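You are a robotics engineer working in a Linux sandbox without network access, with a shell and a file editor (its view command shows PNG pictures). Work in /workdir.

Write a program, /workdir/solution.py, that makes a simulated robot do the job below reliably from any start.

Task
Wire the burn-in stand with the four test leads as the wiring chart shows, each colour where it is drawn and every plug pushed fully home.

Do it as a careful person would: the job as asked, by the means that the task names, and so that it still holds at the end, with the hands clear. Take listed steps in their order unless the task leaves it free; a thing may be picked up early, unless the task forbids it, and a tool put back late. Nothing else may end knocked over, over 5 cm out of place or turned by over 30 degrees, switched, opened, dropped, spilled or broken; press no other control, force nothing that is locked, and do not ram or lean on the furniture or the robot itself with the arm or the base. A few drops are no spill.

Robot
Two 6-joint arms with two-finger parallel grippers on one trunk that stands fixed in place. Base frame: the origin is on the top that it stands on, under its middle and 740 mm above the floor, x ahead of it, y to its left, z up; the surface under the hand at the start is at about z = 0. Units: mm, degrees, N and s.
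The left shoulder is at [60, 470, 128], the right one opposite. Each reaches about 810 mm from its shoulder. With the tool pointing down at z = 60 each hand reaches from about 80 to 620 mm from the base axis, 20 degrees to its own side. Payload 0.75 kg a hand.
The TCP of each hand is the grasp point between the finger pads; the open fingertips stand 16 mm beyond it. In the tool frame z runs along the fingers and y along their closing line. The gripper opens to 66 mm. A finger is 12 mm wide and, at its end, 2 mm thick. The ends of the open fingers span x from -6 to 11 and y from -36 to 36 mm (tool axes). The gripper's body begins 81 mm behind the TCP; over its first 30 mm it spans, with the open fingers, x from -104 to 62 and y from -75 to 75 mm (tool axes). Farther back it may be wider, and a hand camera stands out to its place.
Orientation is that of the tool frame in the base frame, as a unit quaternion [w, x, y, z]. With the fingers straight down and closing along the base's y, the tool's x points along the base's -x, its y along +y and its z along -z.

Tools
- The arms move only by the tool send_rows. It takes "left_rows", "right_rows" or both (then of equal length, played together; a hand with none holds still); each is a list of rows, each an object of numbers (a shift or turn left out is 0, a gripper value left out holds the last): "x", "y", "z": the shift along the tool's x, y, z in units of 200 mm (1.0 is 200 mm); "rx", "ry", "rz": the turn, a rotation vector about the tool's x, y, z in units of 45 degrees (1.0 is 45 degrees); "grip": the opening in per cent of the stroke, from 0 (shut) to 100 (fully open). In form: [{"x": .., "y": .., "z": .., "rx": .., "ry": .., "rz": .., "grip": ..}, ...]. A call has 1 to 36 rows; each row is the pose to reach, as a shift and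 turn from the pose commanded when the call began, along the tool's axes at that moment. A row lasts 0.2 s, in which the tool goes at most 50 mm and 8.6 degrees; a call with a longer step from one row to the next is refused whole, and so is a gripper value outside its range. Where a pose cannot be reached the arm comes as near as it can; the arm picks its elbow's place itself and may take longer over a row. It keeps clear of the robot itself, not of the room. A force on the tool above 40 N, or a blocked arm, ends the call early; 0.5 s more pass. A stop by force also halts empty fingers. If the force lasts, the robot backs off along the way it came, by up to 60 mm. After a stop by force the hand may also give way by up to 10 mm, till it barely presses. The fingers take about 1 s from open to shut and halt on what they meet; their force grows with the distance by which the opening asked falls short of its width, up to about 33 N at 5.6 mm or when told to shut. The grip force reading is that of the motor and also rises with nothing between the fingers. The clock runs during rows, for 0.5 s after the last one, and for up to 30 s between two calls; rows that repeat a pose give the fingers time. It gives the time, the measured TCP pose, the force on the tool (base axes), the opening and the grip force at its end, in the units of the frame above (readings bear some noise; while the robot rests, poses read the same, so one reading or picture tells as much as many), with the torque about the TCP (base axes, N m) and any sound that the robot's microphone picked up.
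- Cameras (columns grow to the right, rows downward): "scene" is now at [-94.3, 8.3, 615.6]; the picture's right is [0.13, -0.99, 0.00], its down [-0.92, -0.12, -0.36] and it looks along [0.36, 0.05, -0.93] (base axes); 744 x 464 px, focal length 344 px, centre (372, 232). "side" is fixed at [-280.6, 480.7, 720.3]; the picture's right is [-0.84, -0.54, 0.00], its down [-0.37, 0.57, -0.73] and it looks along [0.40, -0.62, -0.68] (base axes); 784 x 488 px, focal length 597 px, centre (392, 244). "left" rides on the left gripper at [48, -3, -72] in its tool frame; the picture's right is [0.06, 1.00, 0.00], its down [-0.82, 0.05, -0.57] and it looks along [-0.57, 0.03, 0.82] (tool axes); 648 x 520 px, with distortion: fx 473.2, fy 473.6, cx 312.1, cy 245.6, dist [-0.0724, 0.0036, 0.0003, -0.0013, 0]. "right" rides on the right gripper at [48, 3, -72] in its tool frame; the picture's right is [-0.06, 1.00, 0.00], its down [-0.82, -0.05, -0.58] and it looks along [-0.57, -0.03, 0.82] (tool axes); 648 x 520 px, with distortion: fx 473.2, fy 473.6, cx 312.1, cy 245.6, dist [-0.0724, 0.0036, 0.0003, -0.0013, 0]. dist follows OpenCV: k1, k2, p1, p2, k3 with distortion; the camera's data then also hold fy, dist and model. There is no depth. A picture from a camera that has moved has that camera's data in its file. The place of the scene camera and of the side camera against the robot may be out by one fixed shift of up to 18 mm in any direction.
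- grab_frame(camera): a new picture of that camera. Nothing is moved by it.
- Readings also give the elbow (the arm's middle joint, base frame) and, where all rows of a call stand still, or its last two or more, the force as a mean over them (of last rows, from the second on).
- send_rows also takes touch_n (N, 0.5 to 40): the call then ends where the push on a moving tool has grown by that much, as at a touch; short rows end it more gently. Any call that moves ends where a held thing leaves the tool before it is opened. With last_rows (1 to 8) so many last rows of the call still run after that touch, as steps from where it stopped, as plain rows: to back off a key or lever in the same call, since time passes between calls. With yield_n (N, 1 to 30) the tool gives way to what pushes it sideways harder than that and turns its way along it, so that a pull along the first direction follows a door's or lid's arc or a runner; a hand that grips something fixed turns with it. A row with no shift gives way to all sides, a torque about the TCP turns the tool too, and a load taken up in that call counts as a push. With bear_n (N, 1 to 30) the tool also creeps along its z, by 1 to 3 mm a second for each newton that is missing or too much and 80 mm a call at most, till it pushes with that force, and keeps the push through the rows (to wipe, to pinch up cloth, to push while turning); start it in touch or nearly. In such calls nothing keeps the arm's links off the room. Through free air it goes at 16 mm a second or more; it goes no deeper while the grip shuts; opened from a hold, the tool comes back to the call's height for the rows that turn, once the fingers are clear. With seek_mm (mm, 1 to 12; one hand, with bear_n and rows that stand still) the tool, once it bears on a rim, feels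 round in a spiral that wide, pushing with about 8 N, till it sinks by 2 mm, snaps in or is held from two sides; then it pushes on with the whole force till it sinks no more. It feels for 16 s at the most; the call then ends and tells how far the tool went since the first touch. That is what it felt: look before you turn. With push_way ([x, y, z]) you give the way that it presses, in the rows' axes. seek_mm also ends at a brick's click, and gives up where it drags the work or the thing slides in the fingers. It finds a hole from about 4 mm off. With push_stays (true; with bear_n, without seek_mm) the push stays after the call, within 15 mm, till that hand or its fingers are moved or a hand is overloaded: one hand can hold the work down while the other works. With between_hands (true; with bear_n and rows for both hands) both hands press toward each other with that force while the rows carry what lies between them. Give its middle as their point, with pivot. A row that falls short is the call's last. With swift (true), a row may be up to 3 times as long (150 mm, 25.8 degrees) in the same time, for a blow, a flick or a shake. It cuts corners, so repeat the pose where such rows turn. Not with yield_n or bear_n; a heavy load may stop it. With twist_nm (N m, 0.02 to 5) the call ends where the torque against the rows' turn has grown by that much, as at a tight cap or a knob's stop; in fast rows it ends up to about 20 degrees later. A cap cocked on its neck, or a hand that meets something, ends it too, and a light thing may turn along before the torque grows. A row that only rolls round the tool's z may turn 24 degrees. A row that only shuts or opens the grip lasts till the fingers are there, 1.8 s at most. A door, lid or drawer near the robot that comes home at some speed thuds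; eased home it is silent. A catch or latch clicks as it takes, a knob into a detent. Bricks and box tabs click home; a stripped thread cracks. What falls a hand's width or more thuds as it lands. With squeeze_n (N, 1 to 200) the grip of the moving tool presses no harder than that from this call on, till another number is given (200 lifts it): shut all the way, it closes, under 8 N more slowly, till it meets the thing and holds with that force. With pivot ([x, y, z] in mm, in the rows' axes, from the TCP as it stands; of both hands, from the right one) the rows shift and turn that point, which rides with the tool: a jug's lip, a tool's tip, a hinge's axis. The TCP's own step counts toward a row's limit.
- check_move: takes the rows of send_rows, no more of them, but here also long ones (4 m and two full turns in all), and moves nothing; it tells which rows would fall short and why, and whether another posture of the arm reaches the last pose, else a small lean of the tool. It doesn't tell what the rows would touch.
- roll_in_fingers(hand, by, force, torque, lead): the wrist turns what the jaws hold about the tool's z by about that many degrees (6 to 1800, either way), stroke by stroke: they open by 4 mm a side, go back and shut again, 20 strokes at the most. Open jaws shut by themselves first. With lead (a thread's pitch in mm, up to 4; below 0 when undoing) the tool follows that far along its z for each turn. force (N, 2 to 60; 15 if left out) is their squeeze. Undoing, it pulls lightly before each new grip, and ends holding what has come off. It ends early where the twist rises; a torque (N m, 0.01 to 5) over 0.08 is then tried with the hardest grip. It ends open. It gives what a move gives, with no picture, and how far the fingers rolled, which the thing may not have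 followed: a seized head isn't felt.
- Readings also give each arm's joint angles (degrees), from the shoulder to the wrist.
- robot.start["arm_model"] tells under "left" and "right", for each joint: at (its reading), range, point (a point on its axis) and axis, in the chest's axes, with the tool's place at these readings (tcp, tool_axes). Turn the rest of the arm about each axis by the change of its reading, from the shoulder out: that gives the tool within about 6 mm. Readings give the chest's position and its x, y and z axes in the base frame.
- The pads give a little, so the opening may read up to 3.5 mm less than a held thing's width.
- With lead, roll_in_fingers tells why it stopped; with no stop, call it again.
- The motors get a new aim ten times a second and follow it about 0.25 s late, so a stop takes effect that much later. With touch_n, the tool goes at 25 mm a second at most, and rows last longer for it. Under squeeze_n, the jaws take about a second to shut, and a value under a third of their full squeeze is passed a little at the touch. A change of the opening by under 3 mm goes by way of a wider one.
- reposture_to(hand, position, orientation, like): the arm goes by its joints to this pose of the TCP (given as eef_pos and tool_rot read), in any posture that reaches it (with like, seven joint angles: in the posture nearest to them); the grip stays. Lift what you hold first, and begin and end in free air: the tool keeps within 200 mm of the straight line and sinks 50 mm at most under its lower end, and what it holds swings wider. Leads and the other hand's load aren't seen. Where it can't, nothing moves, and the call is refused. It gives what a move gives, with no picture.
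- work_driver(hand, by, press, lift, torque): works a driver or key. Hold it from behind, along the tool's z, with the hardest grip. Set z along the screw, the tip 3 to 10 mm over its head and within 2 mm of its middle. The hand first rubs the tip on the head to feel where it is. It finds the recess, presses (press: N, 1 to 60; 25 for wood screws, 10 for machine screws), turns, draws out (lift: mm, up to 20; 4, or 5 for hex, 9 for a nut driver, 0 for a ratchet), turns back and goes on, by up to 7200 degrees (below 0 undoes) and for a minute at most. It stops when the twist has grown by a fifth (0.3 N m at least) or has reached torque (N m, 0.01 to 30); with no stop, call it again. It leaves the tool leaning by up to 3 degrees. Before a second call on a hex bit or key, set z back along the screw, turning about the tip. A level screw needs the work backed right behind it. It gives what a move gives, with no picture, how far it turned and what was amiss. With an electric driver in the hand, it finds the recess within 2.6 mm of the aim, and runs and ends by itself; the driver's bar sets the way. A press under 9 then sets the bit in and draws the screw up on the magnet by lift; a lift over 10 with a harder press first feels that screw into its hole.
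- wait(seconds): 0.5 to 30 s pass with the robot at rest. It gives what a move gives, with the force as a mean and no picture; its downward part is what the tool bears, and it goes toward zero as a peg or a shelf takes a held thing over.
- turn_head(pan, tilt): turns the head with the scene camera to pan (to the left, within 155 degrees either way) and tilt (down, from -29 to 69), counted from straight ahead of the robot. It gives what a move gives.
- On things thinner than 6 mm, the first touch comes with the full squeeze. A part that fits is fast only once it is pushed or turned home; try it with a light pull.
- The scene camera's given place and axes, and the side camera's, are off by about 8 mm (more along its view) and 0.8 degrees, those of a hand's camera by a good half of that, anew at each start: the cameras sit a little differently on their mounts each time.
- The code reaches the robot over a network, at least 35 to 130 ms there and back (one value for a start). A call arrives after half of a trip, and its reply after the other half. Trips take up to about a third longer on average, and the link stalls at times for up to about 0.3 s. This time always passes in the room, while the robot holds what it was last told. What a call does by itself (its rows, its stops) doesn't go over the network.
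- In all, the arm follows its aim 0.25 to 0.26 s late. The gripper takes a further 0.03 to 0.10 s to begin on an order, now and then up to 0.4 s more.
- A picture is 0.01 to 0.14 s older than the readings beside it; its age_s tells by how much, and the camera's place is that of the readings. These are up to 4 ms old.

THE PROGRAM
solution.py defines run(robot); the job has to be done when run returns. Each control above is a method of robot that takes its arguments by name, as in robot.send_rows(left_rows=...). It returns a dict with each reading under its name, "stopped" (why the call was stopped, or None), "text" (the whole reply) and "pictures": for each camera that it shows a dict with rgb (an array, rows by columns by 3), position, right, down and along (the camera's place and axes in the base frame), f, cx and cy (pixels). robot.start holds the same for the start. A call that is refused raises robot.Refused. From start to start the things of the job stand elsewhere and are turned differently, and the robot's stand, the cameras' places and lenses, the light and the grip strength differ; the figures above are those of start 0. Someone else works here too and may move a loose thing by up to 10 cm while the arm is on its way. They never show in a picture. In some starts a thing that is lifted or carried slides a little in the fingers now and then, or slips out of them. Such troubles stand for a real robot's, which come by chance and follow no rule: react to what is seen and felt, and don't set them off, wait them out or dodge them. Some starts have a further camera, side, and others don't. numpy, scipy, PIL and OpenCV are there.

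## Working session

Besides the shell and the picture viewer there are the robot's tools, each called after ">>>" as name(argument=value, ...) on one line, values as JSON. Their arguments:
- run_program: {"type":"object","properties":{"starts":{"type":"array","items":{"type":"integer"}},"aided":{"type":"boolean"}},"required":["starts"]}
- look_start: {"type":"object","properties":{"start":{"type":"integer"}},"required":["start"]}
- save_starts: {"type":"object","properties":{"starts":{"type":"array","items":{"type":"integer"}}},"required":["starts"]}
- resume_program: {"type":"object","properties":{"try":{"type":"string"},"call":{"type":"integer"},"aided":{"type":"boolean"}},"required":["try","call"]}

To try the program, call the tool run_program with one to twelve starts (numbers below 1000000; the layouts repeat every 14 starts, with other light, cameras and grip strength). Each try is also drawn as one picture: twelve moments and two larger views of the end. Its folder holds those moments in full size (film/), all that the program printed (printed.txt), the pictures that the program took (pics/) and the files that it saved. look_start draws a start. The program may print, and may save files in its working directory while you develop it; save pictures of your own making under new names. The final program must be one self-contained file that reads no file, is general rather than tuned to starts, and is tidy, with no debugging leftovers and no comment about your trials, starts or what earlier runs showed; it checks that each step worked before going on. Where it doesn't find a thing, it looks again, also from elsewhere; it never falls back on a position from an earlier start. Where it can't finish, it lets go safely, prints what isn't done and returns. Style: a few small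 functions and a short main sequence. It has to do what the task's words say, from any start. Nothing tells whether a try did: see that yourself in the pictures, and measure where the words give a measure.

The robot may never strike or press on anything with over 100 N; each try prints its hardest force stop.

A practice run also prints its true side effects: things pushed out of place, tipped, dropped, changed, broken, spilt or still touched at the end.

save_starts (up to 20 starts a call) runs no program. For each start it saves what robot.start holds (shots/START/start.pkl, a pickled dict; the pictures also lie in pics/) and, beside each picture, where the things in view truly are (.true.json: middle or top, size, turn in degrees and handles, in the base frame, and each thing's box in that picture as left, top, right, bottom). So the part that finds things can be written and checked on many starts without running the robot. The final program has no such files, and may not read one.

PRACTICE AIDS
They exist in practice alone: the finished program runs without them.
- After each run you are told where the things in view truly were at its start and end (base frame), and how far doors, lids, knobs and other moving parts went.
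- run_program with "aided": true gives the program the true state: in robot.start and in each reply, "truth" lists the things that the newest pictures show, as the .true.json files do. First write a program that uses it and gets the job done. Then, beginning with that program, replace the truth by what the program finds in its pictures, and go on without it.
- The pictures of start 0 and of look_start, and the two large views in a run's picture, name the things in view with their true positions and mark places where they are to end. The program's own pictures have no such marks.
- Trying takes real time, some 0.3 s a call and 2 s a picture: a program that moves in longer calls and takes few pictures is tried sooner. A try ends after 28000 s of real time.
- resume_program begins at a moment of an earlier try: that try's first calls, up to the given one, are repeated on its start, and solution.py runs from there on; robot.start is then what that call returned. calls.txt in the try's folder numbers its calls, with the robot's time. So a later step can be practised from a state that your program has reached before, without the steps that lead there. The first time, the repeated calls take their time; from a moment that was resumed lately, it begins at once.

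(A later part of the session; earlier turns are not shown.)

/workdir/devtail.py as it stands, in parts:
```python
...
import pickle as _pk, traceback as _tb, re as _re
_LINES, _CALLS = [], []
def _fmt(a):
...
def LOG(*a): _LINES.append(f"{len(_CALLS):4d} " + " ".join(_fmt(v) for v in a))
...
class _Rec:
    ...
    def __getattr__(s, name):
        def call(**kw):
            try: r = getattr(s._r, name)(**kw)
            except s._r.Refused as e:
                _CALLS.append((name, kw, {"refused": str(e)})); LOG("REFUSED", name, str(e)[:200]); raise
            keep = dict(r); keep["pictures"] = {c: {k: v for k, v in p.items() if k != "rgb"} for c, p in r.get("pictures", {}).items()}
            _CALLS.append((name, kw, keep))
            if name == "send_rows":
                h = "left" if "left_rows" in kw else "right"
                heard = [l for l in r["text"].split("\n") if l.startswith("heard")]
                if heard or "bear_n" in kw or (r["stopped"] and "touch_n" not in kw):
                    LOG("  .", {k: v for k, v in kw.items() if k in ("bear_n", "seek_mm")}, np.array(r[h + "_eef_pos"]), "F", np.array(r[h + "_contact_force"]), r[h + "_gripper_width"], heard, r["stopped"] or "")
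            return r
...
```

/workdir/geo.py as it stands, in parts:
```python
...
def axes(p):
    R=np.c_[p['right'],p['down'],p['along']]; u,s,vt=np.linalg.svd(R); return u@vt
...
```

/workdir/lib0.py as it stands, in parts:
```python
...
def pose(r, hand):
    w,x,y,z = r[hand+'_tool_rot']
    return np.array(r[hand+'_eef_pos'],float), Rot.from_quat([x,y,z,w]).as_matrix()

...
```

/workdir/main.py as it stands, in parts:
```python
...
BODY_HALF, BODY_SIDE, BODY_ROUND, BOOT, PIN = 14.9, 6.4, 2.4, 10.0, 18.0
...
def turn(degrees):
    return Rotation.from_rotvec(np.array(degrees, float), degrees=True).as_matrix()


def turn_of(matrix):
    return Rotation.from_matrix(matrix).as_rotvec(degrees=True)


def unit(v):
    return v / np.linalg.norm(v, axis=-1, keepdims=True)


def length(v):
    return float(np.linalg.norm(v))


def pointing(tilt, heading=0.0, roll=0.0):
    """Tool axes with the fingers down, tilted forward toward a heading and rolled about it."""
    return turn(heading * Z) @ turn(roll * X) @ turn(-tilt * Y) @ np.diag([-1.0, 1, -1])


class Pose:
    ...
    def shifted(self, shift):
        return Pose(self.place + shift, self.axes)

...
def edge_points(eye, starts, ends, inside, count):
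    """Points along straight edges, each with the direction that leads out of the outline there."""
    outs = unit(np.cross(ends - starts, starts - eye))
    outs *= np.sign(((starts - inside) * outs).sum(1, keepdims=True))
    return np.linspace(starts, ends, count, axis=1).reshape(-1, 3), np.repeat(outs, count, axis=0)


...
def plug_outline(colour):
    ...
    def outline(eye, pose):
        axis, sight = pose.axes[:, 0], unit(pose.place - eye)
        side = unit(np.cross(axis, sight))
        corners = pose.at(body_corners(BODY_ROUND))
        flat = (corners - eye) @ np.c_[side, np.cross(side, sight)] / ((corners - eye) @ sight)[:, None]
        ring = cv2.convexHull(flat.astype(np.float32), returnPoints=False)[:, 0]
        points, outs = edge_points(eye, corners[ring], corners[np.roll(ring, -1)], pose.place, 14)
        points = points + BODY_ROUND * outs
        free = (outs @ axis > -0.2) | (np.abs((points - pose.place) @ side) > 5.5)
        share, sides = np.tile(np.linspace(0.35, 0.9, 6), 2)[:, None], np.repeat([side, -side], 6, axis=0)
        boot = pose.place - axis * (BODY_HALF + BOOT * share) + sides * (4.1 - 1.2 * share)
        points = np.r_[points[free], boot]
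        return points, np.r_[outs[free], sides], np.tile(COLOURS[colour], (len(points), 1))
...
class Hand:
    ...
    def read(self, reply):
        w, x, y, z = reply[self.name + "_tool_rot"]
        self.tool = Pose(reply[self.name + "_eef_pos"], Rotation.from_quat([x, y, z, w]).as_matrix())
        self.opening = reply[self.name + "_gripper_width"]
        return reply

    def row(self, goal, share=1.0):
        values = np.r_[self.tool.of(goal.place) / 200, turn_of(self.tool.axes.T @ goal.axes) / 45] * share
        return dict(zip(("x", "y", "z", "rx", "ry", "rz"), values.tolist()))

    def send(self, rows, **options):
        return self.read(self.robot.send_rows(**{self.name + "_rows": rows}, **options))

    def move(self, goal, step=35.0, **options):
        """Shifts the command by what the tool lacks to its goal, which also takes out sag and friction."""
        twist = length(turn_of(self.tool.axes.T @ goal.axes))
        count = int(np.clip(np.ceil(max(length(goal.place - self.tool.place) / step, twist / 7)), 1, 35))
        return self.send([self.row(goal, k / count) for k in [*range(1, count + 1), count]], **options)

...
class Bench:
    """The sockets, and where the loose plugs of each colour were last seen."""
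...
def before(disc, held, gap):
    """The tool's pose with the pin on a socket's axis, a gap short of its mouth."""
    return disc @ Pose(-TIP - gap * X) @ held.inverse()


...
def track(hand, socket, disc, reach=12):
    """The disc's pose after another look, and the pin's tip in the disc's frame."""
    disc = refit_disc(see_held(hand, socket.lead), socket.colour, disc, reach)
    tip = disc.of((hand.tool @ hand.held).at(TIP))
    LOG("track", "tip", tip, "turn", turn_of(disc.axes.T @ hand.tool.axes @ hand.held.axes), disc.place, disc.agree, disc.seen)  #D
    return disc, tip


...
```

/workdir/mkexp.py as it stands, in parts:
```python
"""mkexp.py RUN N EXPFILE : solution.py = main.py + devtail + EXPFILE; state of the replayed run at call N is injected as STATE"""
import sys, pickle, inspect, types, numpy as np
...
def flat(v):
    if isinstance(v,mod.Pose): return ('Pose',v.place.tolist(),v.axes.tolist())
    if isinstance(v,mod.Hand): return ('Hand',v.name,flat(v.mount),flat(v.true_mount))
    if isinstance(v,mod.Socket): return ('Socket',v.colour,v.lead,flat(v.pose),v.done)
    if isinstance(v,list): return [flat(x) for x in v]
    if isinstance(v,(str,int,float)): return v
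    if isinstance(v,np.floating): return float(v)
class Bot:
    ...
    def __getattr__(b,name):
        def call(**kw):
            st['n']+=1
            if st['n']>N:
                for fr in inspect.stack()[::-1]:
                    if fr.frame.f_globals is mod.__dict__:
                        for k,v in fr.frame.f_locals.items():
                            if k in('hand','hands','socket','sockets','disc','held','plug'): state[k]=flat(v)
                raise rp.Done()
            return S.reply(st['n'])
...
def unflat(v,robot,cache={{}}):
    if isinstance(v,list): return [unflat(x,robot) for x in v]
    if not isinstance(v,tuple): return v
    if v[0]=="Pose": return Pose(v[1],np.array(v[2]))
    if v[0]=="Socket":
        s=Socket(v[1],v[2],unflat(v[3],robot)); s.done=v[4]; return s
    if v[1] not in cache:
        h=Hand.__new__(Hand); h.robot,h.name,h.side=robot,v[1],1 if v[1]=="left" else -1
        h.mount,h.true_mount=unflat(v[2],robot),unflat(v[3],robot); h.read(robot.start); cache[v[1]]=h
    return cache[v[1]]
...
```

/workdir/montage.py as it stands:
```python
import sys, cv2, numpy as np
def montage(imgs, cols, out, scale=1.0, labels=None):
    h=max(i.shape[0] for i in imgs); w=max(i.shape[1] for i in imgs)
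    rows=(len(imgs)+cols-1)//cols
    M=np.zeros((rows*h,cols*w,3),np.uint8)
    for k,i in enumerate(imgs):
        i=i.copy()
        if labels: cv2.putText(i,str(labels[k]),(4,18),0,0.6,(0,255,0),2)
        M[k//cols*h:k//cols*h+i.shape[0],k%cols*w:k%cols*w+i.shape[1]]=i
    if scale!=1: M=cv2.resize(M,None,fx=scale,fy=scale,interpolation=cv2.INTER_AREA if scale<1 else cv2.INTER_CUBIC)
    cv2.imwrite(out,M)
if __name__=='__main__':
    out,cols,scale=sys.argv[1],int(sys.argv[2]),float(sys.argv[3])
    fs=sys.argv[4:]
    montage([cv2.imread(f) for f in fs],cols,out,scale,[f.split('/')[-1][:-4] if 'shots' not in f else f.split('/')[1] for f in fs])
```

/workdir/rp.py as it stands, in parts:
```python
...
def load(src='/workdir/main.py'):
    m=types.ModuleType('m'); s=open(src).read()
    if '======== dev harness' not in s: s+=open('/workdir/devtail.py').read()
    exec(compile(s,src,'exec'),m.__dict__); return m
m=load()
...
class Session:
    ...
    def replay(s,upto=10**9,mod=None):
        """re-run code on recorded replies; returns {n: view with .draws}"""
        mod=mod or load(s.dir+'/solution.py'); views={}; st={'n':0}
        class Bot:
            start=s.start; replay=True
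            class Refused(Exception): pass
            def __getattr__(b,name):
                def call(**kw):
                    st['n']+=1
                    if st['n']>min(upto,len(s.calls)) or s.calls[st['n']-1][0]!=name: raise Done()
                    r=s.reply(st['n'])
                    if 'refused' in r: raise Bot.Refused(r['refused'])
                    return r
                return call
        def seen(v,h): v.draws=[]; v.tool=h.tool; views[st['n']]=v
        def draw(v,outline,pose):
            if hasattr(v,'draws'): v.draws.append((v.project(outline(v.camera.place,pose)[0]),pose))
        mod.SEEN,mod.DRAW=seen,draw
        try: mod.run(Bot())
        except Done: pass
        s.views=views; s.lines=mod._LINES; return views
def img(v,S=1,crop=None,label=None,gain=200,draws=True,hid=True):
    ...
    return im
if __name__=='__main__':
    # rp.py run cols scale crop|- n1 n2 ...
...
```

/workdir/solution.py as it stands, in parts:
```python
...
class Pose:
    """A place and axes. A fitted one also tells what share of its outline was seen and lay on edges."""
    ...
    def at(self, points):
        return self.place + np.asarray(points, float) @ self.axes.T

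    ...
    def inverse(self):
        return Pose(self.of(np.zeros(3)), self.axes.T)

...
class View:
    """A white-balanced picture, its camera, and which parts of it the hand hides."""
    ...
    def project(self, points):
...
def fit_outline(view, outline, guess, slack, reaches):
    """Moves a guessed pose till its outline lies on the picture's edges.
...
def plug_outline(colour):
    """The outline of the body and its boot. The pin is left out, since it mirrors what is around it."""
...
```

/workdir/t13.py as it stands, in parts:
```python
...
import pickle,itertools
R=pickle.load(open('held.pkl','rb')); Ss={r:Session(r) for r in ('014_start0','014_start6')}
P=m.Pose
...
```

```bash
cd /workdir && grep -E "===|TROUBLE|seated|REFUSED|tow|put down|plugs" runs/016_start5/log.txt | cut -c1-150 | head -70
```

```text
  77 plugs {red: ([138.2 -27.2 -6.7 -37.1] [181.2 30.5 -6.7 -36.1]), yel: (), blu: (), bla: ([120.8 151.1 -0.3 -37.4] [163.5 207.5 -0.1 -36.5])}
  88 plugs {red: ([119.1 -13.5 3.7 -36.3] [162.1 45.2 4.0 -36.4]), yel: ([84.6 -329.6 -1.4 -21.5] [109.9 -263.0 2.0 -19.7]), blu: ([150.7 -141.4 -1.7 
 102 === job right yellow [299.2 -81.1 43.3] [109.9 -263.0 2.0 -19.7] stuck
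 118 tow [190.0 30.0 341.0]
 120 TROUBLE the lead's other plug is out of reach
 120 put down [212.6 -79.8 21.2]
 139 plugs {red: ([119.2 -13.7 4.2 -36.3] [162.4 45.0 3.8 -35.8]), yel: ([86.1 -219.4 -0.5 -93.9] [212.2 -67.7 -4.0 -12.0]), blu: ([150.5 -141.3 -0.5 
 149 === job right blue [300.3 -128.6 42.3] [150.5 -141.3 -0.5 8.5] 
 216 TROUBLE the pin does not find the hole
 216 put down [216.2 -120.0 17.3]
 237 plugs {red: ([119.2 -13.2 5.3 -36.2] [162.4 45.8 2.2 -36.4]), yel: ([91.5 -229.8 3.4 -65.9] [212.7 -66.9 -5.6 -14.5]), blu: ([170.5 -213.1 -3.4 -
 243 === job right blue [281.0 -292.9 29.4] [170.5 -213.1 -3.4 -20.4] 
 283 seated [-6.2 0.1 0.0] 1.00 [-0.2 0.4 0.3] 1.00 0.59
 298 seated [0.1 -0.2 0.0] 1.00 [-0.3 0.6 0.7] 1.00 0.61
 305 === job right yellow [283.5 -344.1 26.4] [87.4 -237.2 -12.4 -68.0] 
 317 TROUBLE the plug is no longer where it was
 330 plugs {red: ([119.2 -13.4 3.9 -36.3] [162.5 45.7 2.2 -36.5]), yel: ([95.7 -241.2 -2.0 -60.5] [211.8 -66.5 -2.9 -14.6]), blu: ([214.6 -104.3 -2.2 
 336 === job right blue [283.7 -121.9 36.1] [214.6 -104.3 -2.2 5.0] 
 414 TROUBLE the pin does not find the hole
 414 put down [214.2 -119.7 11.6]
 435 plugs {red: ([119.2 -13.2 4.7 -36.2] [162.4 45.7 2.9 -36.4]), yel: ([97.1 -226.4 2.5 -43.7] [212.9 -66.9 -5.8 -14.7]), blu: ([214.6 -103.1 -1.4 8
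 442 === job left red [298.7 21.7 43.1] [119.2 -13.2 4.7 -36.2] 
 482 seated [-6.7 0.1 0.0] 0.98 [-0.5 -0.2 0.4] 1.00 0.59
 494 seated [-0.3 0.4 0.0] 0.78 [-0.4 -0.1 0.6] 1.00 0.50
 501 === job left black [300.0 -25.4 41.9] [120.8 151.1 -0.3 -37.4] 
 543 seated [5.2 1.2 0.0] 0.59 [-0.6 -0.1 0.8] 0.96 0.42
 549 === job left black [299.5 147.9 41.3] [163.6 207.6 0.3 -36.4] 
 588 seated [-0.9 0.1 0.0] 0.74 [-0.5 -0.5 0.4] 1.00 0.58
 595 === job left red [302.9 197.7 40.1] [182.7 31.5 -11.1 -34.9] 
 687 TROUBLE the pin does not find the hole
 687 put down [196.9 197.9 28.2]
 707 plugs {red: (), yel: ([230.9 -80.9 -4.1 -15.2] [97.1 -226.4 2.5 -43.7]), blu: ([214.6 -103.1 -1.4 8.0])}
 713 === job right yellow [286.0 -345.0 35.5] [97.1 -226.4 2.5 -43.7] 
 776 TROUBLE the pin does not find the hole
 776 put down [213.7 -249.9 20.3]
 796 plugs {red: (), yel: ([215.8 -229.0 -0.8 0.0] [213.4 -72.7 -1.3 25.5]), blu: ([217.0 -104.1 -3.0 30.3])}
 805 === job right blue [283.5 -122.1 35.9] [217.0 -104.1 -3.0 30.3] 
 848 seated [-7.6 -1.0 0.0] 1.00 [-0.3 0.1 0.2] 1.00 0.55
 863 seated [-0.3 -0.5 0.0] 0.87 [0.2 -0.2 -0.2] 1.00 0.53
 874 === job right yellow [299.2 -81.1 43.3] [211.8 -76.5 -2.1 25.9] 
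 940 TROUBLE the pin does not find the hole
 940 put down [216.6 -69.7 20.8]
 961 plugs {red: (), yel: ([221.7 -223.5 -8.9 -26.7] [213.9 -62.9 1.6 -0.4])}
 973 === job right yellow [283.6 -74.8 36.8] [213.9 -62.9 1.6 -0.4] 
1012 seated [-9.4 -0.2 0.0] 1.00 [0.1 -0.4 0.3] 1.00 0.70
1025 seated [-0.3 -0.2 0.0] 0.84 [-0.1 -0.3 0.5] 1.00 0.52
1031 === job right yellow [285.7 -344.4 35.4] [221.7 -223.5 -8.9 -26.7] 
1091 TROUBLE the pin does not find the hole
1091 put down [214.0 -249.8 11.6]
1112 plugs {red: (), yel: ([212.1 -231.3 3.8 -12.2] [281.6 -50.8 17.7 -0.6])}
1117 === job right yellow [285.4 -344.5 35.4] [212.1 -231.3 3.8 -12.2] 
1178 TROUBLE the pin does not find the hole
1178 put down [213.7 -249.8 16.4]
1199 plugs {red: (), yel: ([215.4 -230.4 1.0 -9.7] [282.0 -50.3 16.6 -0.9])}
1204 === job right yellow [285.3 -344.5 35.6] [215.4 -230.4 1.0 -9.7] 
1262 TROUBLE the pin does not find the hole
1262 put down [211.5 -249.4 23.3]
1282 plugs {red: (), yel: ([214.0 -225.0 2.6 -9.5])}
1287 === job right yellow [285.6 -344.2 35.1] [214.0 -225.0 2.6 -9.5] 
1352 TROUBLE the pin does not find the hole
1352 put down [214.2 -249.7 16.5]
1373 plugs {red: (), yel: ([213.9 -228.5 1.4 -6.8])}
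1378 === job right yellow [285.6 -344.3 35.5] [213.9 -228.5 1.4 -6.8] 
1443 TROUBLE the pin does not find the hole
1443 put down [216.3 -249.8 25.1]
1464 plugs {red: (), yel: ([210.2 -240.0 0.5 -10.4])}
1482 plugs {red: (), yel: ([210.2 -240.0 0.5 -10.4])}
1499 plugs {red: (), yel: ([211.7 -243.7 -2.9 -10.9])}
1513 plugs {red: (), yel: ([211.7 -243.7 -2.9 -10.9])}
1527 plugs {red: (), yel: ([211.1 -239.9 1.7 -9.8])}
```

```bash
cd /workdir && sed -i 's/^            try: r = getattr(s._r, name)(\*\*kw)/            if _CALLS and max(c[2].get("clock", 0) for c in _CALLS[-4:]) > _LIMIT: raise SystemError("dev time limit")\n&/; s/^_LINES, _CALLS = \[\], \[\]/_LINES, _CALLS, _LIMIT = [], [], 1150/' devtail.py && awk '$1>=149 && $1<=216' runs/016_start5/log.txt | grep -v " held " | cut -c1-170 | sed -e 's/the commanded pose.*//' ; awk '$1>=149 && $1<=216' runs/016_start5/log.txt | grep " held " | awk 'NR%4==1' | cut -c1-100
```

```text
 149 === job right blue [300.3 -128.6 42.3] [150.5 -141.3 -0.5 8.5] 
 153 disc [283.7 -121.9 36.1] [0.0 1.8 0.8] 1.00 1.00
 158 grip (18 0) [150.6 -141.9 -0.3 8.9]
 161 plug 60 [153.5 -159.9 -0.2] [-2.2 -0.4 8.9] 0.94 1.00
 163 plug 25 [152.5 -160.1 4.0] [0.7 1.2 8.9] 1.00 1.00
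 167 down [-0.0 2.0 2.5]
 169 shut [-1.1 0.9 2.4] 11.90
 174 track tip [-35.7 4.9 4.2] turn [0.6 -1.6 0.4] [285.5 -123.6 35.4] 1.00 1.00
 176 track tip [-16.6 -4.3 -3.0] turn [-0.6 -3.6 0.3] [285.9 -123.9 36.5] 1.00 0.69
 178 track tip [-7.0 1.0 0.4] turn [0.3 -1.9 -0.4] [286.5 -123.0 37.2] 1.00 0.78
 180 track tip [5.7 -0.6 8.2] turn [0.6 -4.0 1.9] [286.9 -122.4 37.9] 1.00 0.25
 182 track tip [-27.5 1.3 -4.5] turn [-0.1 1.5 0.8] [286.8 -122.2 36.9] 1.00 1.00
 184 track tip [-19.4 -2.5 -2.3] turn [-0.5 -0.4 -0.2] [286.9 -122.4 37.1] 1.00 0.78
 186 track tip [-4.7 -0.2 4.4] turn [0.7 -0.5 -0.0] [286.6 -122.3 38.0] 1.00 0.67
 188 track tip [-3.7 -0.2 0.6] turn [-0.1 -1.5 0.1] [287.2 -122.4 37.5] 1.00 0.70
 189   . {bear_n: 9, seek_mm: 5} [259.2 -124.2 57.6] F [-10.7 1.0 1.8] 11.90 () 
 190 track tip [6.6 0.0 6.6] turn [0.0 -0.2 3.5] [287.2 -122.1 38.4] 1.00 0.25
 193 track tip [-29.9 -2.0 -2.9] turn [-0.6 1.0 0.4] [286.7 -122.2 37.1] 1.00 0.86
 195 track tip [-19.1 -3.7 -0.8] turn [-0.3 0.3 0.0] [287.0 -122.4 37.4] 1.00 0.72
 197 track tip [-5.2 1.9 3.7] turn [0.5 0.6 -0.3] [286.9 -122.3 37.9] 1.00 0.80
 199 track tip [-2.8 0.8 1.3] turn [-0.2 0.1 0.3] [287.1 -122.3 37.6] 1.00 0.77
 200   . {bear_n: 9, seek_mm: 5} [259.6 -123.2 57.5] F [-11.1 -3.5 -2.9] 11.90 () 
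 201 track tip [6.8 -0.0 8.9] turn [-0.3 -2.7 1.7] [286.9 -122.1 38.6] 1.00 0.23
 204 track tip [-30.7 -0.8 -5.6] turn [-0.5 -0.1 0.7] [287.0 -122.1 37.4] 1.00 1.00
 206 track tip [-16.9 -4.2 0.2] turn [-0.2 -1.7 0.0] [287.6 -121.8 37.9] 1.00 0.69
 208 track tip [-4.6 1.5 3.9] turn [0.9 -5.8 1.1] [287.9 -121.5 38.3] 1.00 0.83
 210 track tip [-3.8 -0.4 1.4] turn [-0.2 -4.2 0.2] [288.5 -121.0 38.0] 1.00 0.69
 211   . {bear_n: 9, seek_mm: 5} [264.5 -121.3 65.2] F [-12.7 -1.4 -3.3] 11.90 () 
 212 track tip [7.1 0.7 16.5] turn [-0.4 -2.7 3.1] [288.4 -120.5 38.5] 1.00 0.19
 216 TROUBLE the pin does not find the hole
 216 put down [216.2 -120.0 17.3]
 171 held [-1.4 -0.2 13.2] [0.0 16.4 0.2] 0.86 0.60 1
 179   . {bear_n: 9, seek_mm: 5} [257.9 -124.5 54.8] F [-1.0 0.4 1.7] 11.90 () stopped in row 10 (ri
 186 held [-0.2 -0.2 13.6] [0.1 6.9 0.4] 0.64 0.72 1
 195 held [-0.4 -0.2 13.9] [-0.1 6.1 0.7] 0.75 0.73 1
 204 held [-0.3 -0.1 14.4] [-0.1 2.6 0.7] 0.65 0.73 1
 212 held [-0.3 -0.0 11.1] [-0.1 -11.0 1.3] 0.63 0.72 9
```

```bash
cd /workdir && awk '($1>=160 && $1<=183) || ($1>=320 && $1<=342)' runs/016_start6/log.txt | grep -v " held " | cut -c1-170 | sed -e 's/the commanded pose.*//'
```

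```text
 160 track tip [-7.6 -1.3 0.8] turn [-0.1 -2.6 -0.4] [291.5 73.5 38.6] 1.00 0.64
 162 track tip [5.4 -0.0 2.5] turn [0.9 -2.8 -4.1] [292.0 73.7 38.1] 1.00 0.30
 163   . {bear_n: 16} [270.8 75.8 52.5] F [-15.4 6.9 1.2] 11.80 () 
 164   . {bear_n: 20} [271.2 76.1 52.7] F [-22.8 6.2 -0.9] 11.80 () 
 165   . {bear_n: 24} [271.2 76.1 52.7] F [-25.9 5.3 -3.4] 11.80 () 
 166   . {bear_n: 2} [271.1 76.8 52.2] F [-7.1 -4.9 -6.4] 11.80 () 
 171 seated [-4.5 1.3 0.0] 0.67 [-0.3 0.2 0.4] 1.00 0.58
 176   . {bear_n: 16} [276.2 73.8 49.9] F [-12.3 2.7 -4.1] 11.80 (heard: snap) 
 177   . {bear_n: 16} [277.4 73.5 50.0] F [-16.5 3.7 2.7] 11.80 () 
 178   . {bear_n: 2} [277.3 73.5 49.9] F [-5.1 -4.6 -4.7] 11.80 () 
 183 seated [0.9 0.5 0.0] 0.72 [-0.5 0.2 1.0] 1.00 0.55
 321 track tip [7.3 -0.5 3.3] turn [2.5 -0.2 -1.1] [291.3 120.8 39.2] 1.00 0.19
 322   . {bear_n: 16} [274.0 121.0 52.5] F [-16.8 5.2 3.6] 11.80 () 
 323   . {bear_n: 20} [274.0 121.0 52.6] F [-22.0 5.0 0.1] 11.80 () 
 324   . {bear_n: 24} [274.0 121.0 52.7] F [-26.6 4.0 -1.9] 11.80 () 
 325   . {bear_n: 2} [273.7 121.7 52.1] F [-5.6 -7.2 1.0] 11.80 () 
 330 seated [-7.8 0.8 0.0] 1.00 [-0.6 -0.1 0.6] 1.00 0.61
 335   . {bear_n: 16} [276.3 120.1 52.4] F [-17.4 10.2 3.0] 11.80 (heard: snap) 
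 336   . {bear_n: 16} [276.3 120.2 52.4] F [-16.1 3.0 2.6] 11.80 () 
 337   . {bear_n: 2} [276.1 120.3 52.3] F [-4.3 -3.2 -4.4] 11.80 () 
 342 seated [0.1 1.1 0.0] 0.88 [-0.8 -0.0 0.7] 1.00 0.55
```

```bash
cd /workdir && python3 - <<'EOF'
import re
for r in ('016_start5','016_start6'):
    L=open(f'runs/{r}/log.txt').read().split('\n')
    for i,l in enumerate(L):
        if ' shut ' in l:
            j=max(k for k in range(i) if '===' in L[k]); d=[x.split('down ')[1] for x in L[j:i] if ' down [' in x]
            nxt=L[i+1]; 
            e=next((k for k in range(i,len(L)) if '===' in L[k]),len(L)); blk=L[i:e]
            seeks=sum('seek_mm' in x for x in blk); snap=[x for x in blk if 'snap' in x]; seat=[x.split('seated')[1][:7] for x in blk if 'seated' in x]
            print(r[-1],L[j][:4],L[j].split()[3][:1],L[j].split()[4][:3],' '.join(d),'| shut',l.split('shut ')[1],'|',nxt[10:60] if 'held' in nxt else nxt[5:30],'| seeks',seeks,seat[:1])
EOF
```

```text
5  102 r yel [0.7 1.1 2.6] | shut [1.0 0.3 4.4] 11.90 | [1.9 -0.2 14.8] [-0.1 14.3 -0.2] 0.81 0.71 1 | seeks 0 []
5  149 r blu [-0.0 2.0 2.5] | shut [-1.1 0.9 2.4] 11.90 | [-1.4 -0.2 13.2] [0.0 16.4 0.2] 0.86 0.60 1 | seeks 4 []
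5  243 r blu [1.0 1.2 2.6] | shut [0.4 -0.3 2.8] 11.90 | [0.9 -0.2 12.9] [-0.0 15.8 0.4] 0.87 0.67 1 | seeks 1 [' [-6.2 ']
5  336 r blu [1.2 2.5 2.7] | shut [0.9 1.3 3.1] 11.90 | [2.0 -0.1 11.9] [0.2 16.2 0.9] 0.72 0.57 1 | seeks 4 []
5  442 l red [0.9 -3.0 0.4] | shut [1.6 -1.3 0.6] 11.90 | [3.2 0.1 11.3] [0.0 16.1 0.4] 0.96 0.57 1 | seeks 1 [' [-6.7 ']
5  501 l bla [-0.1 -0.4 0.5] | shut [-0.3 1.2 0.8] 11.90 | [1.8 0.1 11.7] [0.2 16.1 0.0] 1.00 0.56 1 | seeks 1 [' [5.2 1']
5  549 l bla [1.7 1.1 0.9] | shut [2.2 0.1 1.3] 11.90 | [4.2 0.1 10.9] [-0.3 18.0 -0.2] 0.98 0.57 1 | seeks 1 [' [-0.9 ']
5  595 l red [4.5 -1.6 1.8] | shut [-3.6 -2.5 3.7] 11.90 | [-4.5 -0.6 15.1] [-0.0 19.8 0.2] 0.46 0.45 9 | seeks 4 []
5  713 r yel [0.9 1.5 1.8] | shut [0.3 0.9 2.6] 11.90 | [1.5 -0.3 13.5] [0.0 11.4 -0.4] 0.80 0.72 1 | seeks 4 []
5  805 r blu [0.1 -0.4 2.7] | shut [-2.5 -2.0 3.3] 11.90 | [-2.0 -0.2 13.9] [0.1 16.6 0.4] 0.88 0.59 1 | seeks 1 [' [-7.6 ']
5  874 r yel [0.7 0.2 2.8] | shut [-1.4 -2.6 2.9] 11.90 | [-0.3 -0.2 13.3] [0.1 16.2 0.5] 0.82 0.62 1 | seeks 4 []
5  973 r yel [-1.3 1.7 2.2] | shut [-1.4 0.6 2.4] 11.90 | [-1.2 -0.2 13.3] [0.1 15.3 1.1] 0.80 0.55 1 | seeks 1 [' [-9.4 ']
5 1031 r yel [1.7 0.9 2.0] | shut [1.1 -0.0 2.1] 11.90 | [1.1 -0.2 13.4] [-0.1 12.5 -0.1] 0.80 0.72 1 | seeks 4 []
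5 1117 r yel [0.2 1.3 2.4] | shut [-0.8 0.4 2.5] 11.90 | [-0.3 -0.2 13.4] [0.0 13.9 -0.2] 0.81 0.65 1 | seeks 4 []
5 1204 r yel [-0.8 -0.9 1.9] | shut [-1.4 -4.1 2.3] 11.90 | [-1.1 -0.2 13.6] [0.0 16.8 0.1] 0.85 0.59 1 | seeks 4 []
5 1287 r yel [1.3 1.4 2.8] | shut [0.7 -0.0 3.2] 11.90 | [1.6 -0.2 12.9] [-0.0 16.2 0.2] 0.81 0.72 1 | seeks 4 []
5 1378 r yel [0.6 1.1 1.9] | shut [-0.1 -2.5 2.6] 11.90 | [-0.3 -0.2 13.5] [0.0 14.4 0.4] 0.81 0.66 1 | seeks 4 [' [-1.8 ']
6  132 l bla [-0.2 -0.1 1.5] | shut [-0.4 1.8 1.5] 11.80 | [2.0 0.2 11.5] [-0.0 14.8 -0.3] 0.95 0.67 1 | seeks 1 [' [-4.5 ']
6  189 l bla [0.3 -0.1 2.4] | shut [0.8 2.1 2.8] 11.80 | [4.1 0.1 10.9] [-0.1 19.0 0.6] 0.98 0.70 1 | seeks 1 [' [-0.6 ']
6  238 l red [1.4 -4.0 0.7] | shut [1.3 -2.5 1.1] 11.80 | [2.3 0.0 11.9] [0.2 15.7 0.5] 0.76 0.56 1 | seeks 1 [' [-0.2 ']
6  287 l red [0.6 -4.9 0.7] | shut [3.5 -0.2 0.7] 11.80 | [5.9 0.3 10.1] [-0.3 14.9 -0.2] 1.00 0.71 1 | seeks 1 [' [-7.8 ']
6  349 r yel [0.8 -0.7 0.5] | shut [-0.8 -3.6 0.9] 11.80 | [-0.6 -0.0 12.3] [-0.1 16.8 -0.6] 1.00 0.54 1 | seeks 2 [' [-4.1 ']
6  419 r yel [0.5 0.7 0.7] | shut [0.8 -0.2 1.3] 11.80 | [2.0 -0.0 11.8] [0.1 17.9 -0.3] 1.00 0.57 1 | seeks 1 [' [-0.2 ']
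6  466 r blu [-6.3 3.4 12.4] [-5.7 8.2 7.3] | shut [-1.9 14.5 9.7] 0.60 | TROUBLE the fingers have  | seeks 0 []
6  510 r blu [-0.2 2.3 9.3] [-0.3 3.2 8.5] | shut [-1.4 12.5 11.5] 0.00 | TROUBLE the fingers have  | seeks 0 []
6  548 r blu [-1.8 4.5 4.4] [-0.2 5.3 3.4] | shut [2.6 6.8 6.1] 12.10 | [7.6 -0.1 18.5] [-0.2 26.7 -1.1] 0.73 0.67 9 | seeks 0 []
6  594 r blu [0.2 2.1 0.9] | shut [-0.7 0.6 1.7] 11.80 | [-0.9 0.3 13.7] [-0.1 23.5 -0.3] 0.78 0.50 1 | seeks 1 [' [-7.3 ']
6  654 r blu [-0.9 2.5 3.2] | shut [-1.4 1.4 4.1] 11.80 | [0.6 0.2 16.0] [0.2 14.8 -0.6] 0.92 0.60 1 | seeks 2 [' [-10.1']
```

```bash
cd /workdir && python3 - <<'EOF'
s=open('mkexp.py').read()
s=s.replace("flat(v.mount),flat(v.true_mount))","flat(v.mount),flat(v.true_mount),flat(v.held))")
s=s.replace("flat(v.pose),v.done)","flat(v.pose),v.filled_by and v.filled_by.name)")
s=s.replace("    if isinstance(v,list): return [flat","    if isinstance(v,mod.Bench): return ('Bench',flat(v.sockets),{c:flat(p) for c,p in v.plugs.items()})\n    if isinstance(v,list): return [flat")
s=s.replace("if k in('hand','hands','socket','sockets','disc','held','plug')","if k in('hand','hands','socket','bench','disc','plug')")
s=s.replace("s.done=v[4]; return s","s.filled_by=cache.get(v[4]); return s\n    if v[0]==\"Bench\":\n        b=Bench(unflat(v[1],robot)); b.plugs={{c:unflat(p,robot) for c,p in v[2].items()}}; return b")
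s=s.replace("h.read(robot.start);","h.held=unflat(v[4],robot); h.read(robot.start);")
open('mkexp.py','w').write(s)
EOF
cat > e2.py <<'EOF'

def stroke(hand, way, back, shift):
    rows = [hand.row(hand.tool.shifted(shift - k * back * way)) for k in (1, 1, .5, .2, 0, 0)]
    return hand.send(rows)

def experiment(robot, s):
    hand, socket = s.hand, s.socket
    disc = socket.pose
    rng = np.random.default_rng(1)
    for trial in range(7):
        back = (30, 20, 30, 20, 40, 40, 30)[trial]
        LOG("=== trial", back)
        hand.move(before(disc, hand.held, 40).shifted(np.r_[0, rng.uniform(-5, 5, 2)]))
        disc, tip = track(hand, socket, disc, 20)
        way = disc.axes[:, 0]
        hand.move(before(disc, hand.held, 12))
        disc, tip = track(hand, socket, disc)
        for k in range(5):
            stroke(hand, way, back, disc.axes @ (-3 * X - tip))
            disc, tip = track(hand, socket, disc)
            if length(tip[1:]) < 0.8 and tip[0] > -5: break
        r = hand.move(hand.tool.shifted((9 - tip[0]) * way), 2.5)
        LOG("advance F", np.array(r["right_contact_force"]))
        disc, tip = track(hand, socket, disc)
        hand.move(hand.tool.shifted(-35 * way), 8)
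EOF
python3 mkexp.py 016_start5 173 e2.py
```

```text
ok ['hands', 'hand', 'bench', 'socket', 'plug', 'disc'] send_rows
```

>>> resume_program(try="016_start5", call=173, aided=true)

```text
start 5: the program ran to its end; ended at 270 s after 103 calls; force stops 0; side effects: burn blue plug is still touched; picture: runs/017_start5/film.png
truly, at the start (base frame, mm): black test lead middle [35.0, 249.0, 3.0]; black plug middle [156.0, 200.0, 7.0], turned -128.0 degrees; black plug middle [113.0, 144.0, 7.0], turned -128.0 degrees; red test lead middle [52.0, 72.0, 3.0]; red plug middle [173.0, 24.0, 7.0], turned -127.0 degrees; red plug middle [131.0, -31.0, 7.0], turned -127.0 degrees; blue test lead middle [44.0, -216.0, 4.0]; blue plug middle [161.0, -160.0, 7.0], turned -80.0 degrees; blue plug middle [174.0, -229.0, 7.0], turned -81.0 degrees; yellow test lead middle [-9.0, -272.0, 3.0]; yellow plug middle [120.0, -286.0, 7.0], turned -110.0 degrees; yellow plug middle [94.0, -351.0, 7.0], turned -112.0 degrees; wiring chart middle [528.0, -126.0, 133.0], turned -88.0 degrees
truly, at the end (base frame, mm): black test lead middle [35.0, 249.0, 3.0]; black plug middle [156.0, 200.0, 7.0], turned -128.0 degrees; black plug middle [113.0, 144.0, 7.0], turned -128.0 degrees; red test lead middle [52.0, 72.0, 3.0]; red plug middle [173.0, 24.0, 7.0], turned -127.0 degrees; red plug middle [131.0, -31.0, 7.0], turned -127.0 degrees; blue test lead middle [100.0, -134.0, 23.0]; blue plug middle [237.0, -123.0, 39.0], turned -92.0 degrees; blue plug middle [181.0, -231.0, 7.0], turned -108.0 degrees; yellow test lead middle [71.0, -101.0, 4.0]; yellow plug middle [221.0, -83.0, 7.0], turned -105.0 degrees; yellow plug middle [100.0, -257.0, 7.0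], turned -156.0 degrees; wiring chart middle [528.0, -126.0, 133.0], turned -88.0 degrees
```

```bash
cd /workdir; python3 - <<'EOF'
import re
out='';h=''
for l in open('runs/017_start5/log.txt'):
    if '===' in l: out+='\n'+l.strip()[-8:]+' '
    elif ' held ' in l: h=l.split('] [')[1].split()[1]
    elif 'track' in l: out+=l.split('tip ')[1].split(' turn')[0]+'p'+h[:2]+' '
    elif 'advance' in l: out+='ADV '+l.split('F ')[1].strip()+' -> '
    else: out+=l
print(out)
EOF
```

```text
trial 30 [-40.4 2.7 2.9]p14 [-14.8 -5.7 -1.0]p12 [-4.4 1.7 0.1]p10 [-3.7 -0.2 2.2]p7. [-3.3 -1.0 0.8]p6. [-2.7 -0.3 -0.7]p7. ADV [-6.3 -4.4 -1.5] -> [0.7 3.7 -1.3]p5. 
trial 20 [-42.8 -6.9 2.4]p4. [-11.9 -0.2 8.2]p2. [-3.2 0.6 1.3]p0. [-4.8 -0.2 -0.7]p-0 ADV [-5.7 -2.9 1.6] -> [1.4 3.1 -1.9]p-1 
trial 30 [-41.5 -5.2 -4.6]p-1 [-12.4 0.8 8.1]p-2 [-3.6 0.8 7.6]p-2 [-3.5 -0.2 -7.0]p-0 [-2.9 -0.8 6.7]p0. [-4.2 2.4 -7.2]p1. [0.4 -0.4 -0.7]p-3 ADV [-4.9 -3.2 0.2] -> [2.9 0.4 1.2]p-7 
trial 20 [-39.2 -0.4 0.0]p-1 [-12.2 0.5 4.4]p-1 [-4.8 1.5 1.1]p-1 [-3.9 -1.3 -0.4]p-1 [-1.8 1.1 0.2]p-1 [-3.8 -0.0 -0.3]p-1 ADV [-6.7 -6.0 2.7] -> [3.4 2.0 0.4]p-1 
trial 40 [-41.5 -2.2 -2.6]p-1 [-11.1 1.2 2.8]p-1 [-6.3 -0.3 1.0]p-1 [-3.2 1.3 -0.3]p-1 [-2.6 -0.9 0.4]p-1 [-3.6 -1.1 -0.8]p-1 [-2.9 1.2 -0.1]p-1 ADV [-10.0 -8.1 4.0] -> [-1.3 4.2 1.3]p-1 
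trial 40 [-38.1 2.1 1.0]p-1 [-14.7 -0.9 6.8]p-1 [-4.1 1.2 -1.2]p-1 [-4.1 0.3 1.3]p-1 [-3.0 -0.3 0.0]p-1 ADV [-8.6 -7.6 3.7] -> [-0.2 2.2 0.6]p-1 
trial 30 [-38.3 0.3 3.1]p-1 [-15.6 -2.3 5.6]p-1 [-4.1 0.2 -1.6]p-1 [-3.9 -0.9 2.4]p-1 [-3.0 0.7 -0.8]p-1 [-3.0 -0.3 -0.7]p-1 ADV [-10.7 -8.1 2.9] -> [-1.5 2.5 -0.9]p-1 
```

```bash
cd /workdir && python3 - <<'EOF'
from rp import *
S=Session('017_start5'); ns=sorted(S.files); V=S.replay(ns[14]); print(ns[:15])
montage([img(V[n],2.2,(230,150,400,470),n) for n in (ns[0],ns[4],ns[5],ns[6],ns[10],ns[11])],6,'v/a.png',.7)
EOF
```

```text
[2, 4, 6, 8, 10, 12, 14, 17, 19, 21, 23, 25, 28, 30, 32]
```

View /workdir/v/a.png

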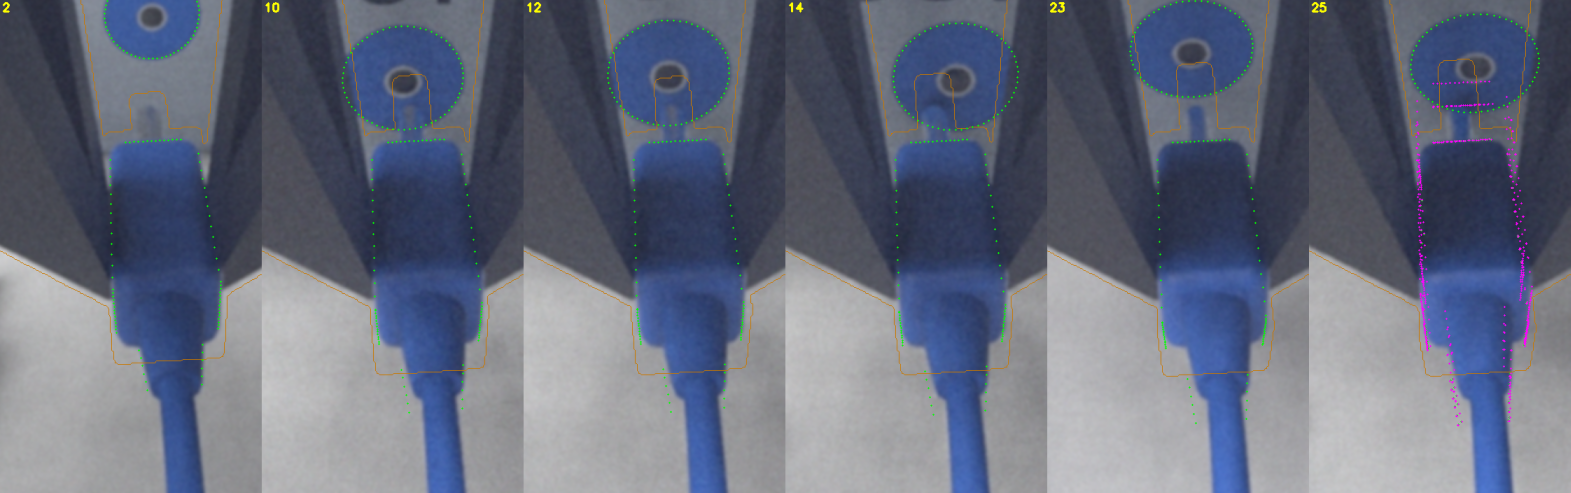

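```bash
cd /workdir && cat > t15.py <<'EOF'
from rp import *
import pickle
# collect first in-hand view of each grasp (+ a later one)
def collect():
    out=[]
    for run in ('016_start5','016_start6','014_start0'):
        S=Session(run); mod=load(S.dir+'/solution.py'); orig=mod.see_held; last=[-99,0]
        def sh(hand,*a):
            colour=a[0] if isinstance(a[0],str) else a[1]; held=hand.held if isinstance(a[0],str) else a[2]
            r=orig(hand,*a); n=len(mod._CALLS)
            if n-last[0]>14: last[1]=0; last.append(held)
            last[0]=n; last[1]+=1; v=r if isinstance(a[0],str) else a[0]
            if last[1] in (1,2,4) and hand.opening<14:
                cam=hand.tool.inverse()@v.camera; h=last[-1]
                out.append(dict(run=run,n=n,k=last[1],colour=colour,held=(h.place,h.axes),cam=(cam.place,cam.axes),rgb=v.rgb.astype(np.float16),lens=v.lens,dist=v.dist,opening=hand.opening))
            return r
        mod.see_held=sh; S.replay(mod=mod)
    pickle.dump(out,open('held.pkl','wb')); print(len(out))
def mk(r):
    v=m.View.__new__(m.View); v.rgb=r['rgb'].astype(np.float32); v.lens,v.dist=r['lens'],r['dist']; v.camera=m.Pose(*r['cam']); v.hidden=np.zeros(v.rgb.shape[:2],np.uint8); return v
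if __name__=='__main__': collect()
EOF
python3 t15.py | tail -1; cat > t16.py <<'EOF'
from t15 import *
R=pickle.load(open('held.pkl','rb')); sel=[r for r in R if r['k']==2]; print([(r['run'][-1],r['n'],r['colour']) for r in sel])
ims=[]
for i in (0,4,5,16,21):
    r=sel[i]; v=mk(r); p=m.fit_outline(v,m.plug_outline(r['colour']),m.Pose(*r['held']),(6,.5,3,.7,1,1),(12,8,5,3,2,2))
    v.draws=[(v.project(m.plug_outline(r['colour'])(v.camera.place,p)[0]),p),(v.project(p.at([m.TIP-2*m.X+(0,y,0) for y in (-2,2)]+[(-m.BODY_HALF-10,y,0) for y in (-3,3)])),p)]
    c=v.project(p.place); c=(647-c[0],519-c[1]); ims.append(img(v,3.6,(c[0]-42,c[1]-95,c[0]+42,c[1]+125),r['n'],gain=260,hid=False)[:780,:300])
montage(ims,5,'v/a.png',1)
EOF
python3 t16.py
```

```text
86
[('5', 174, 'blue'), ('5', 268, 'blue'), ('5', 362, 'blue'), ('5', 467, 'red'), ('5', 527, 'black'), ('5', 573, 'black'), ('5', 620, 'red'), ('5', 737, 'yellow'), ('5', 831, 'blue'), ('5', 898, 'yellow'), ('5', 997, 'yellow'), ('5', 1055, 'yellow'), ('5', 1141, 'yellow'), ('5', 1228, 'yellow'), ('5', 1312, 'yellow'), ('5', 1402, 'yellow'), ('6', 156, 'black'), ('6', 213, 'black'), ('6', 263, 'red'), ('6', 313, 'red'), ('6', 373, 'yellow'), ('6', 443, 'yellow'), ('6', 619, 'blue'), ('6', 679, 'blue'), ('0', 203, 'blue'), ('0', 249, 'yellow'), ('0', 320, 'blue'), ('0', 364, 'yellow')]
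```

View /workdir/v/a.png

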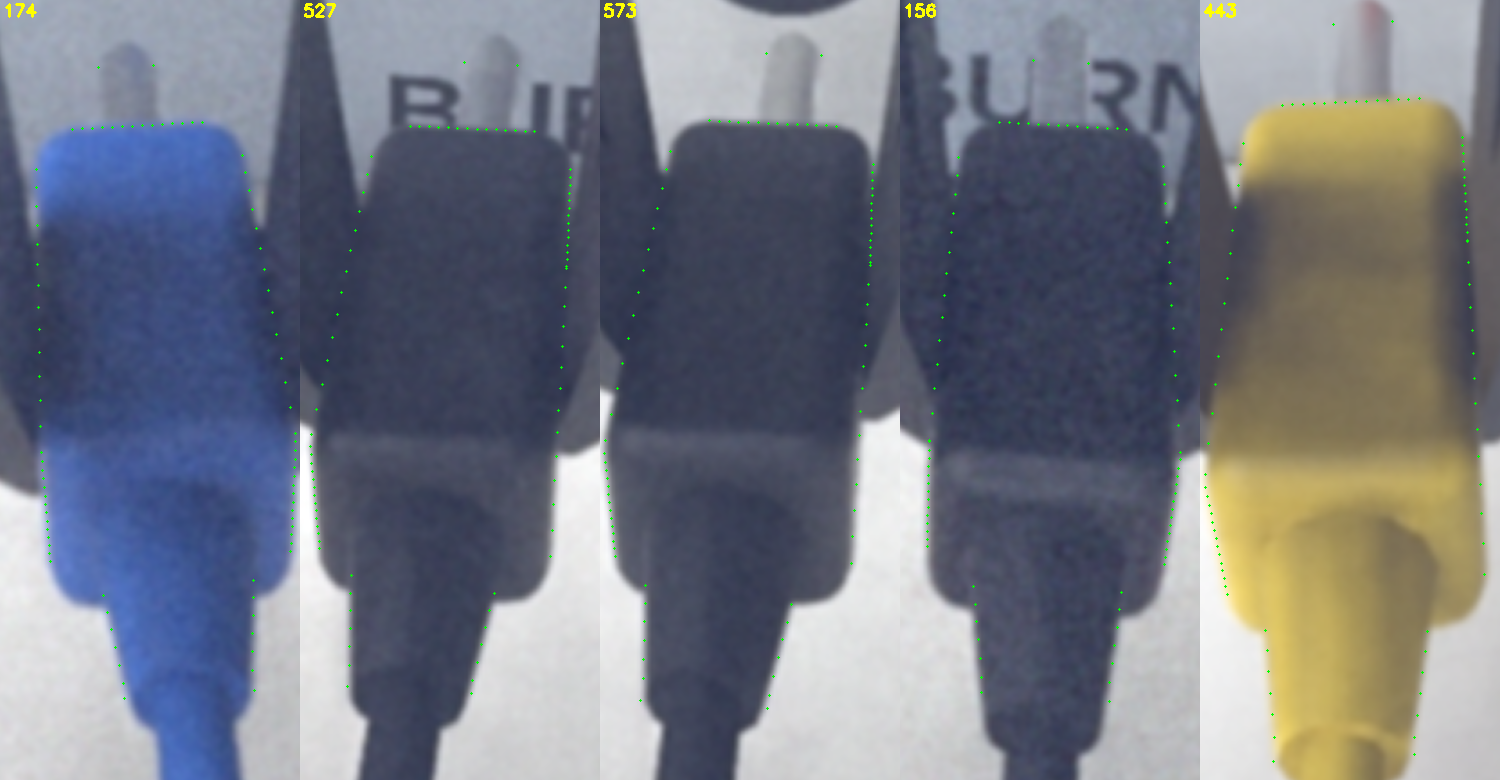

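```bash
cd /workdir && python3 - <<'EOF'
s=open('main.py').read()
old=s[s.index("        points, outs = edge_points(eye, corners[ring]"):s.index("        share, sides = np.tile")]
new='''        points, outs = edge_points(eye, corners[ring], corners[np.roll(ring, -1)], pose.place, 14)
        bends = unit(np.linspace(np.roll(outs[::14], 1, axis=0), outs[::14], 6, axis=1)[:, 1:-1].reshape(-1, 3))
        outs = np.r_[outs, bends]
        points = np.r_[points, np.repeat(corners[ring], 4, axis=0)] + BODY_ROUND * outs
        free = (outs @ axis > -0.2) | (np.abs((points - pose.place) @ side) > 4.6)
'''
s=s.replace(old,new); open('main.py','w').write(s)
EOF
cat > t17.py <<'EOF'
from t15 import *
import sys
R=pickle.load(open('held.pkl','rb'))
for rnd,half,side in ((2.4,14.9,6.4),(2.4,15,6.5),(2.0,14.9,6.4),(2.8,14.9,6.4),(2.8,15,6.5)):
    m.BODY_ROUND,m.BODY_HALF,m.BODY_SIDE=rnd,half,side; rows=[]
    for r in R:
        if r['n'] in range(615,640) and r['run'][-1]=='5': continue
        v=mk(r); h=m.Pose(*r['held']); p0=m.turn_of(m.pointing(0)@h.axes)[1]; o=[]
        for dp in (-10,10):
            g=h@m.Pose((0,0,0),m.turn((0,dp,0)))
            p=m.fit_outline(v,m.plug_outline(r['colour']),g,(6,.5,3,.7,12,1),(12,8,5,3,2,2)); o+=[m.turn_of(m.pointing(0)@p.axes)[1]-p0]
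        rows.append(o+[p.agree,p.place[2],list(m.COLOURS).index(r['colour'])])
    A=np.array(rows); print(rnd,half,side,'med',np.median(A,0)[:4].round(2).tolist(),'iqr',(np.percentile(A,75,0)-np.percentile(A,25,0))[:2],'|diff| med',np.median(abs(A[:,0]-A[:,1])).round(1),'by colour',[np.median(A[A[:,4]==c,:2]).round(1).item() for c in range(4)])
EOF
python3 t17.py
```

```text
2.4 14.9 6.4 med [0.31, 0.57, 0.79, 11.95] iqr [2.9 2.6] |diff| med 0.2 by colour [-0.8, 1.9, 0.3, -1.6]
2.4 15 6.5 med [0.27, 0.46, 0.79, 13.08] iqr [2.7 2.7] |diff| med 0.1 by colour [-0.9, 1.7, 0.3, -1.6]
2.0 14.9 6.4 med [1.77, 1.89, 0.78, 12.44] iqr [2.7 2.6] |diff| med 0.1 by colour [0.7, 3.4, 1.6, 0.1]
2.8 14.9 6.4 med [-1.28, -0.79, 0.73, 11.67] iqr [3.4 3.1] |diff| med 0.3 by colour [-2.6, -0.1, -1.6, -3.3]
2.8 15 6.5 med [-1.65, -1.33, 0.75, 12.86] iqr [3.2 3.1] |diff| med 0.3 by colour [-3.0, -0.4, -1.9, -3.2]
```

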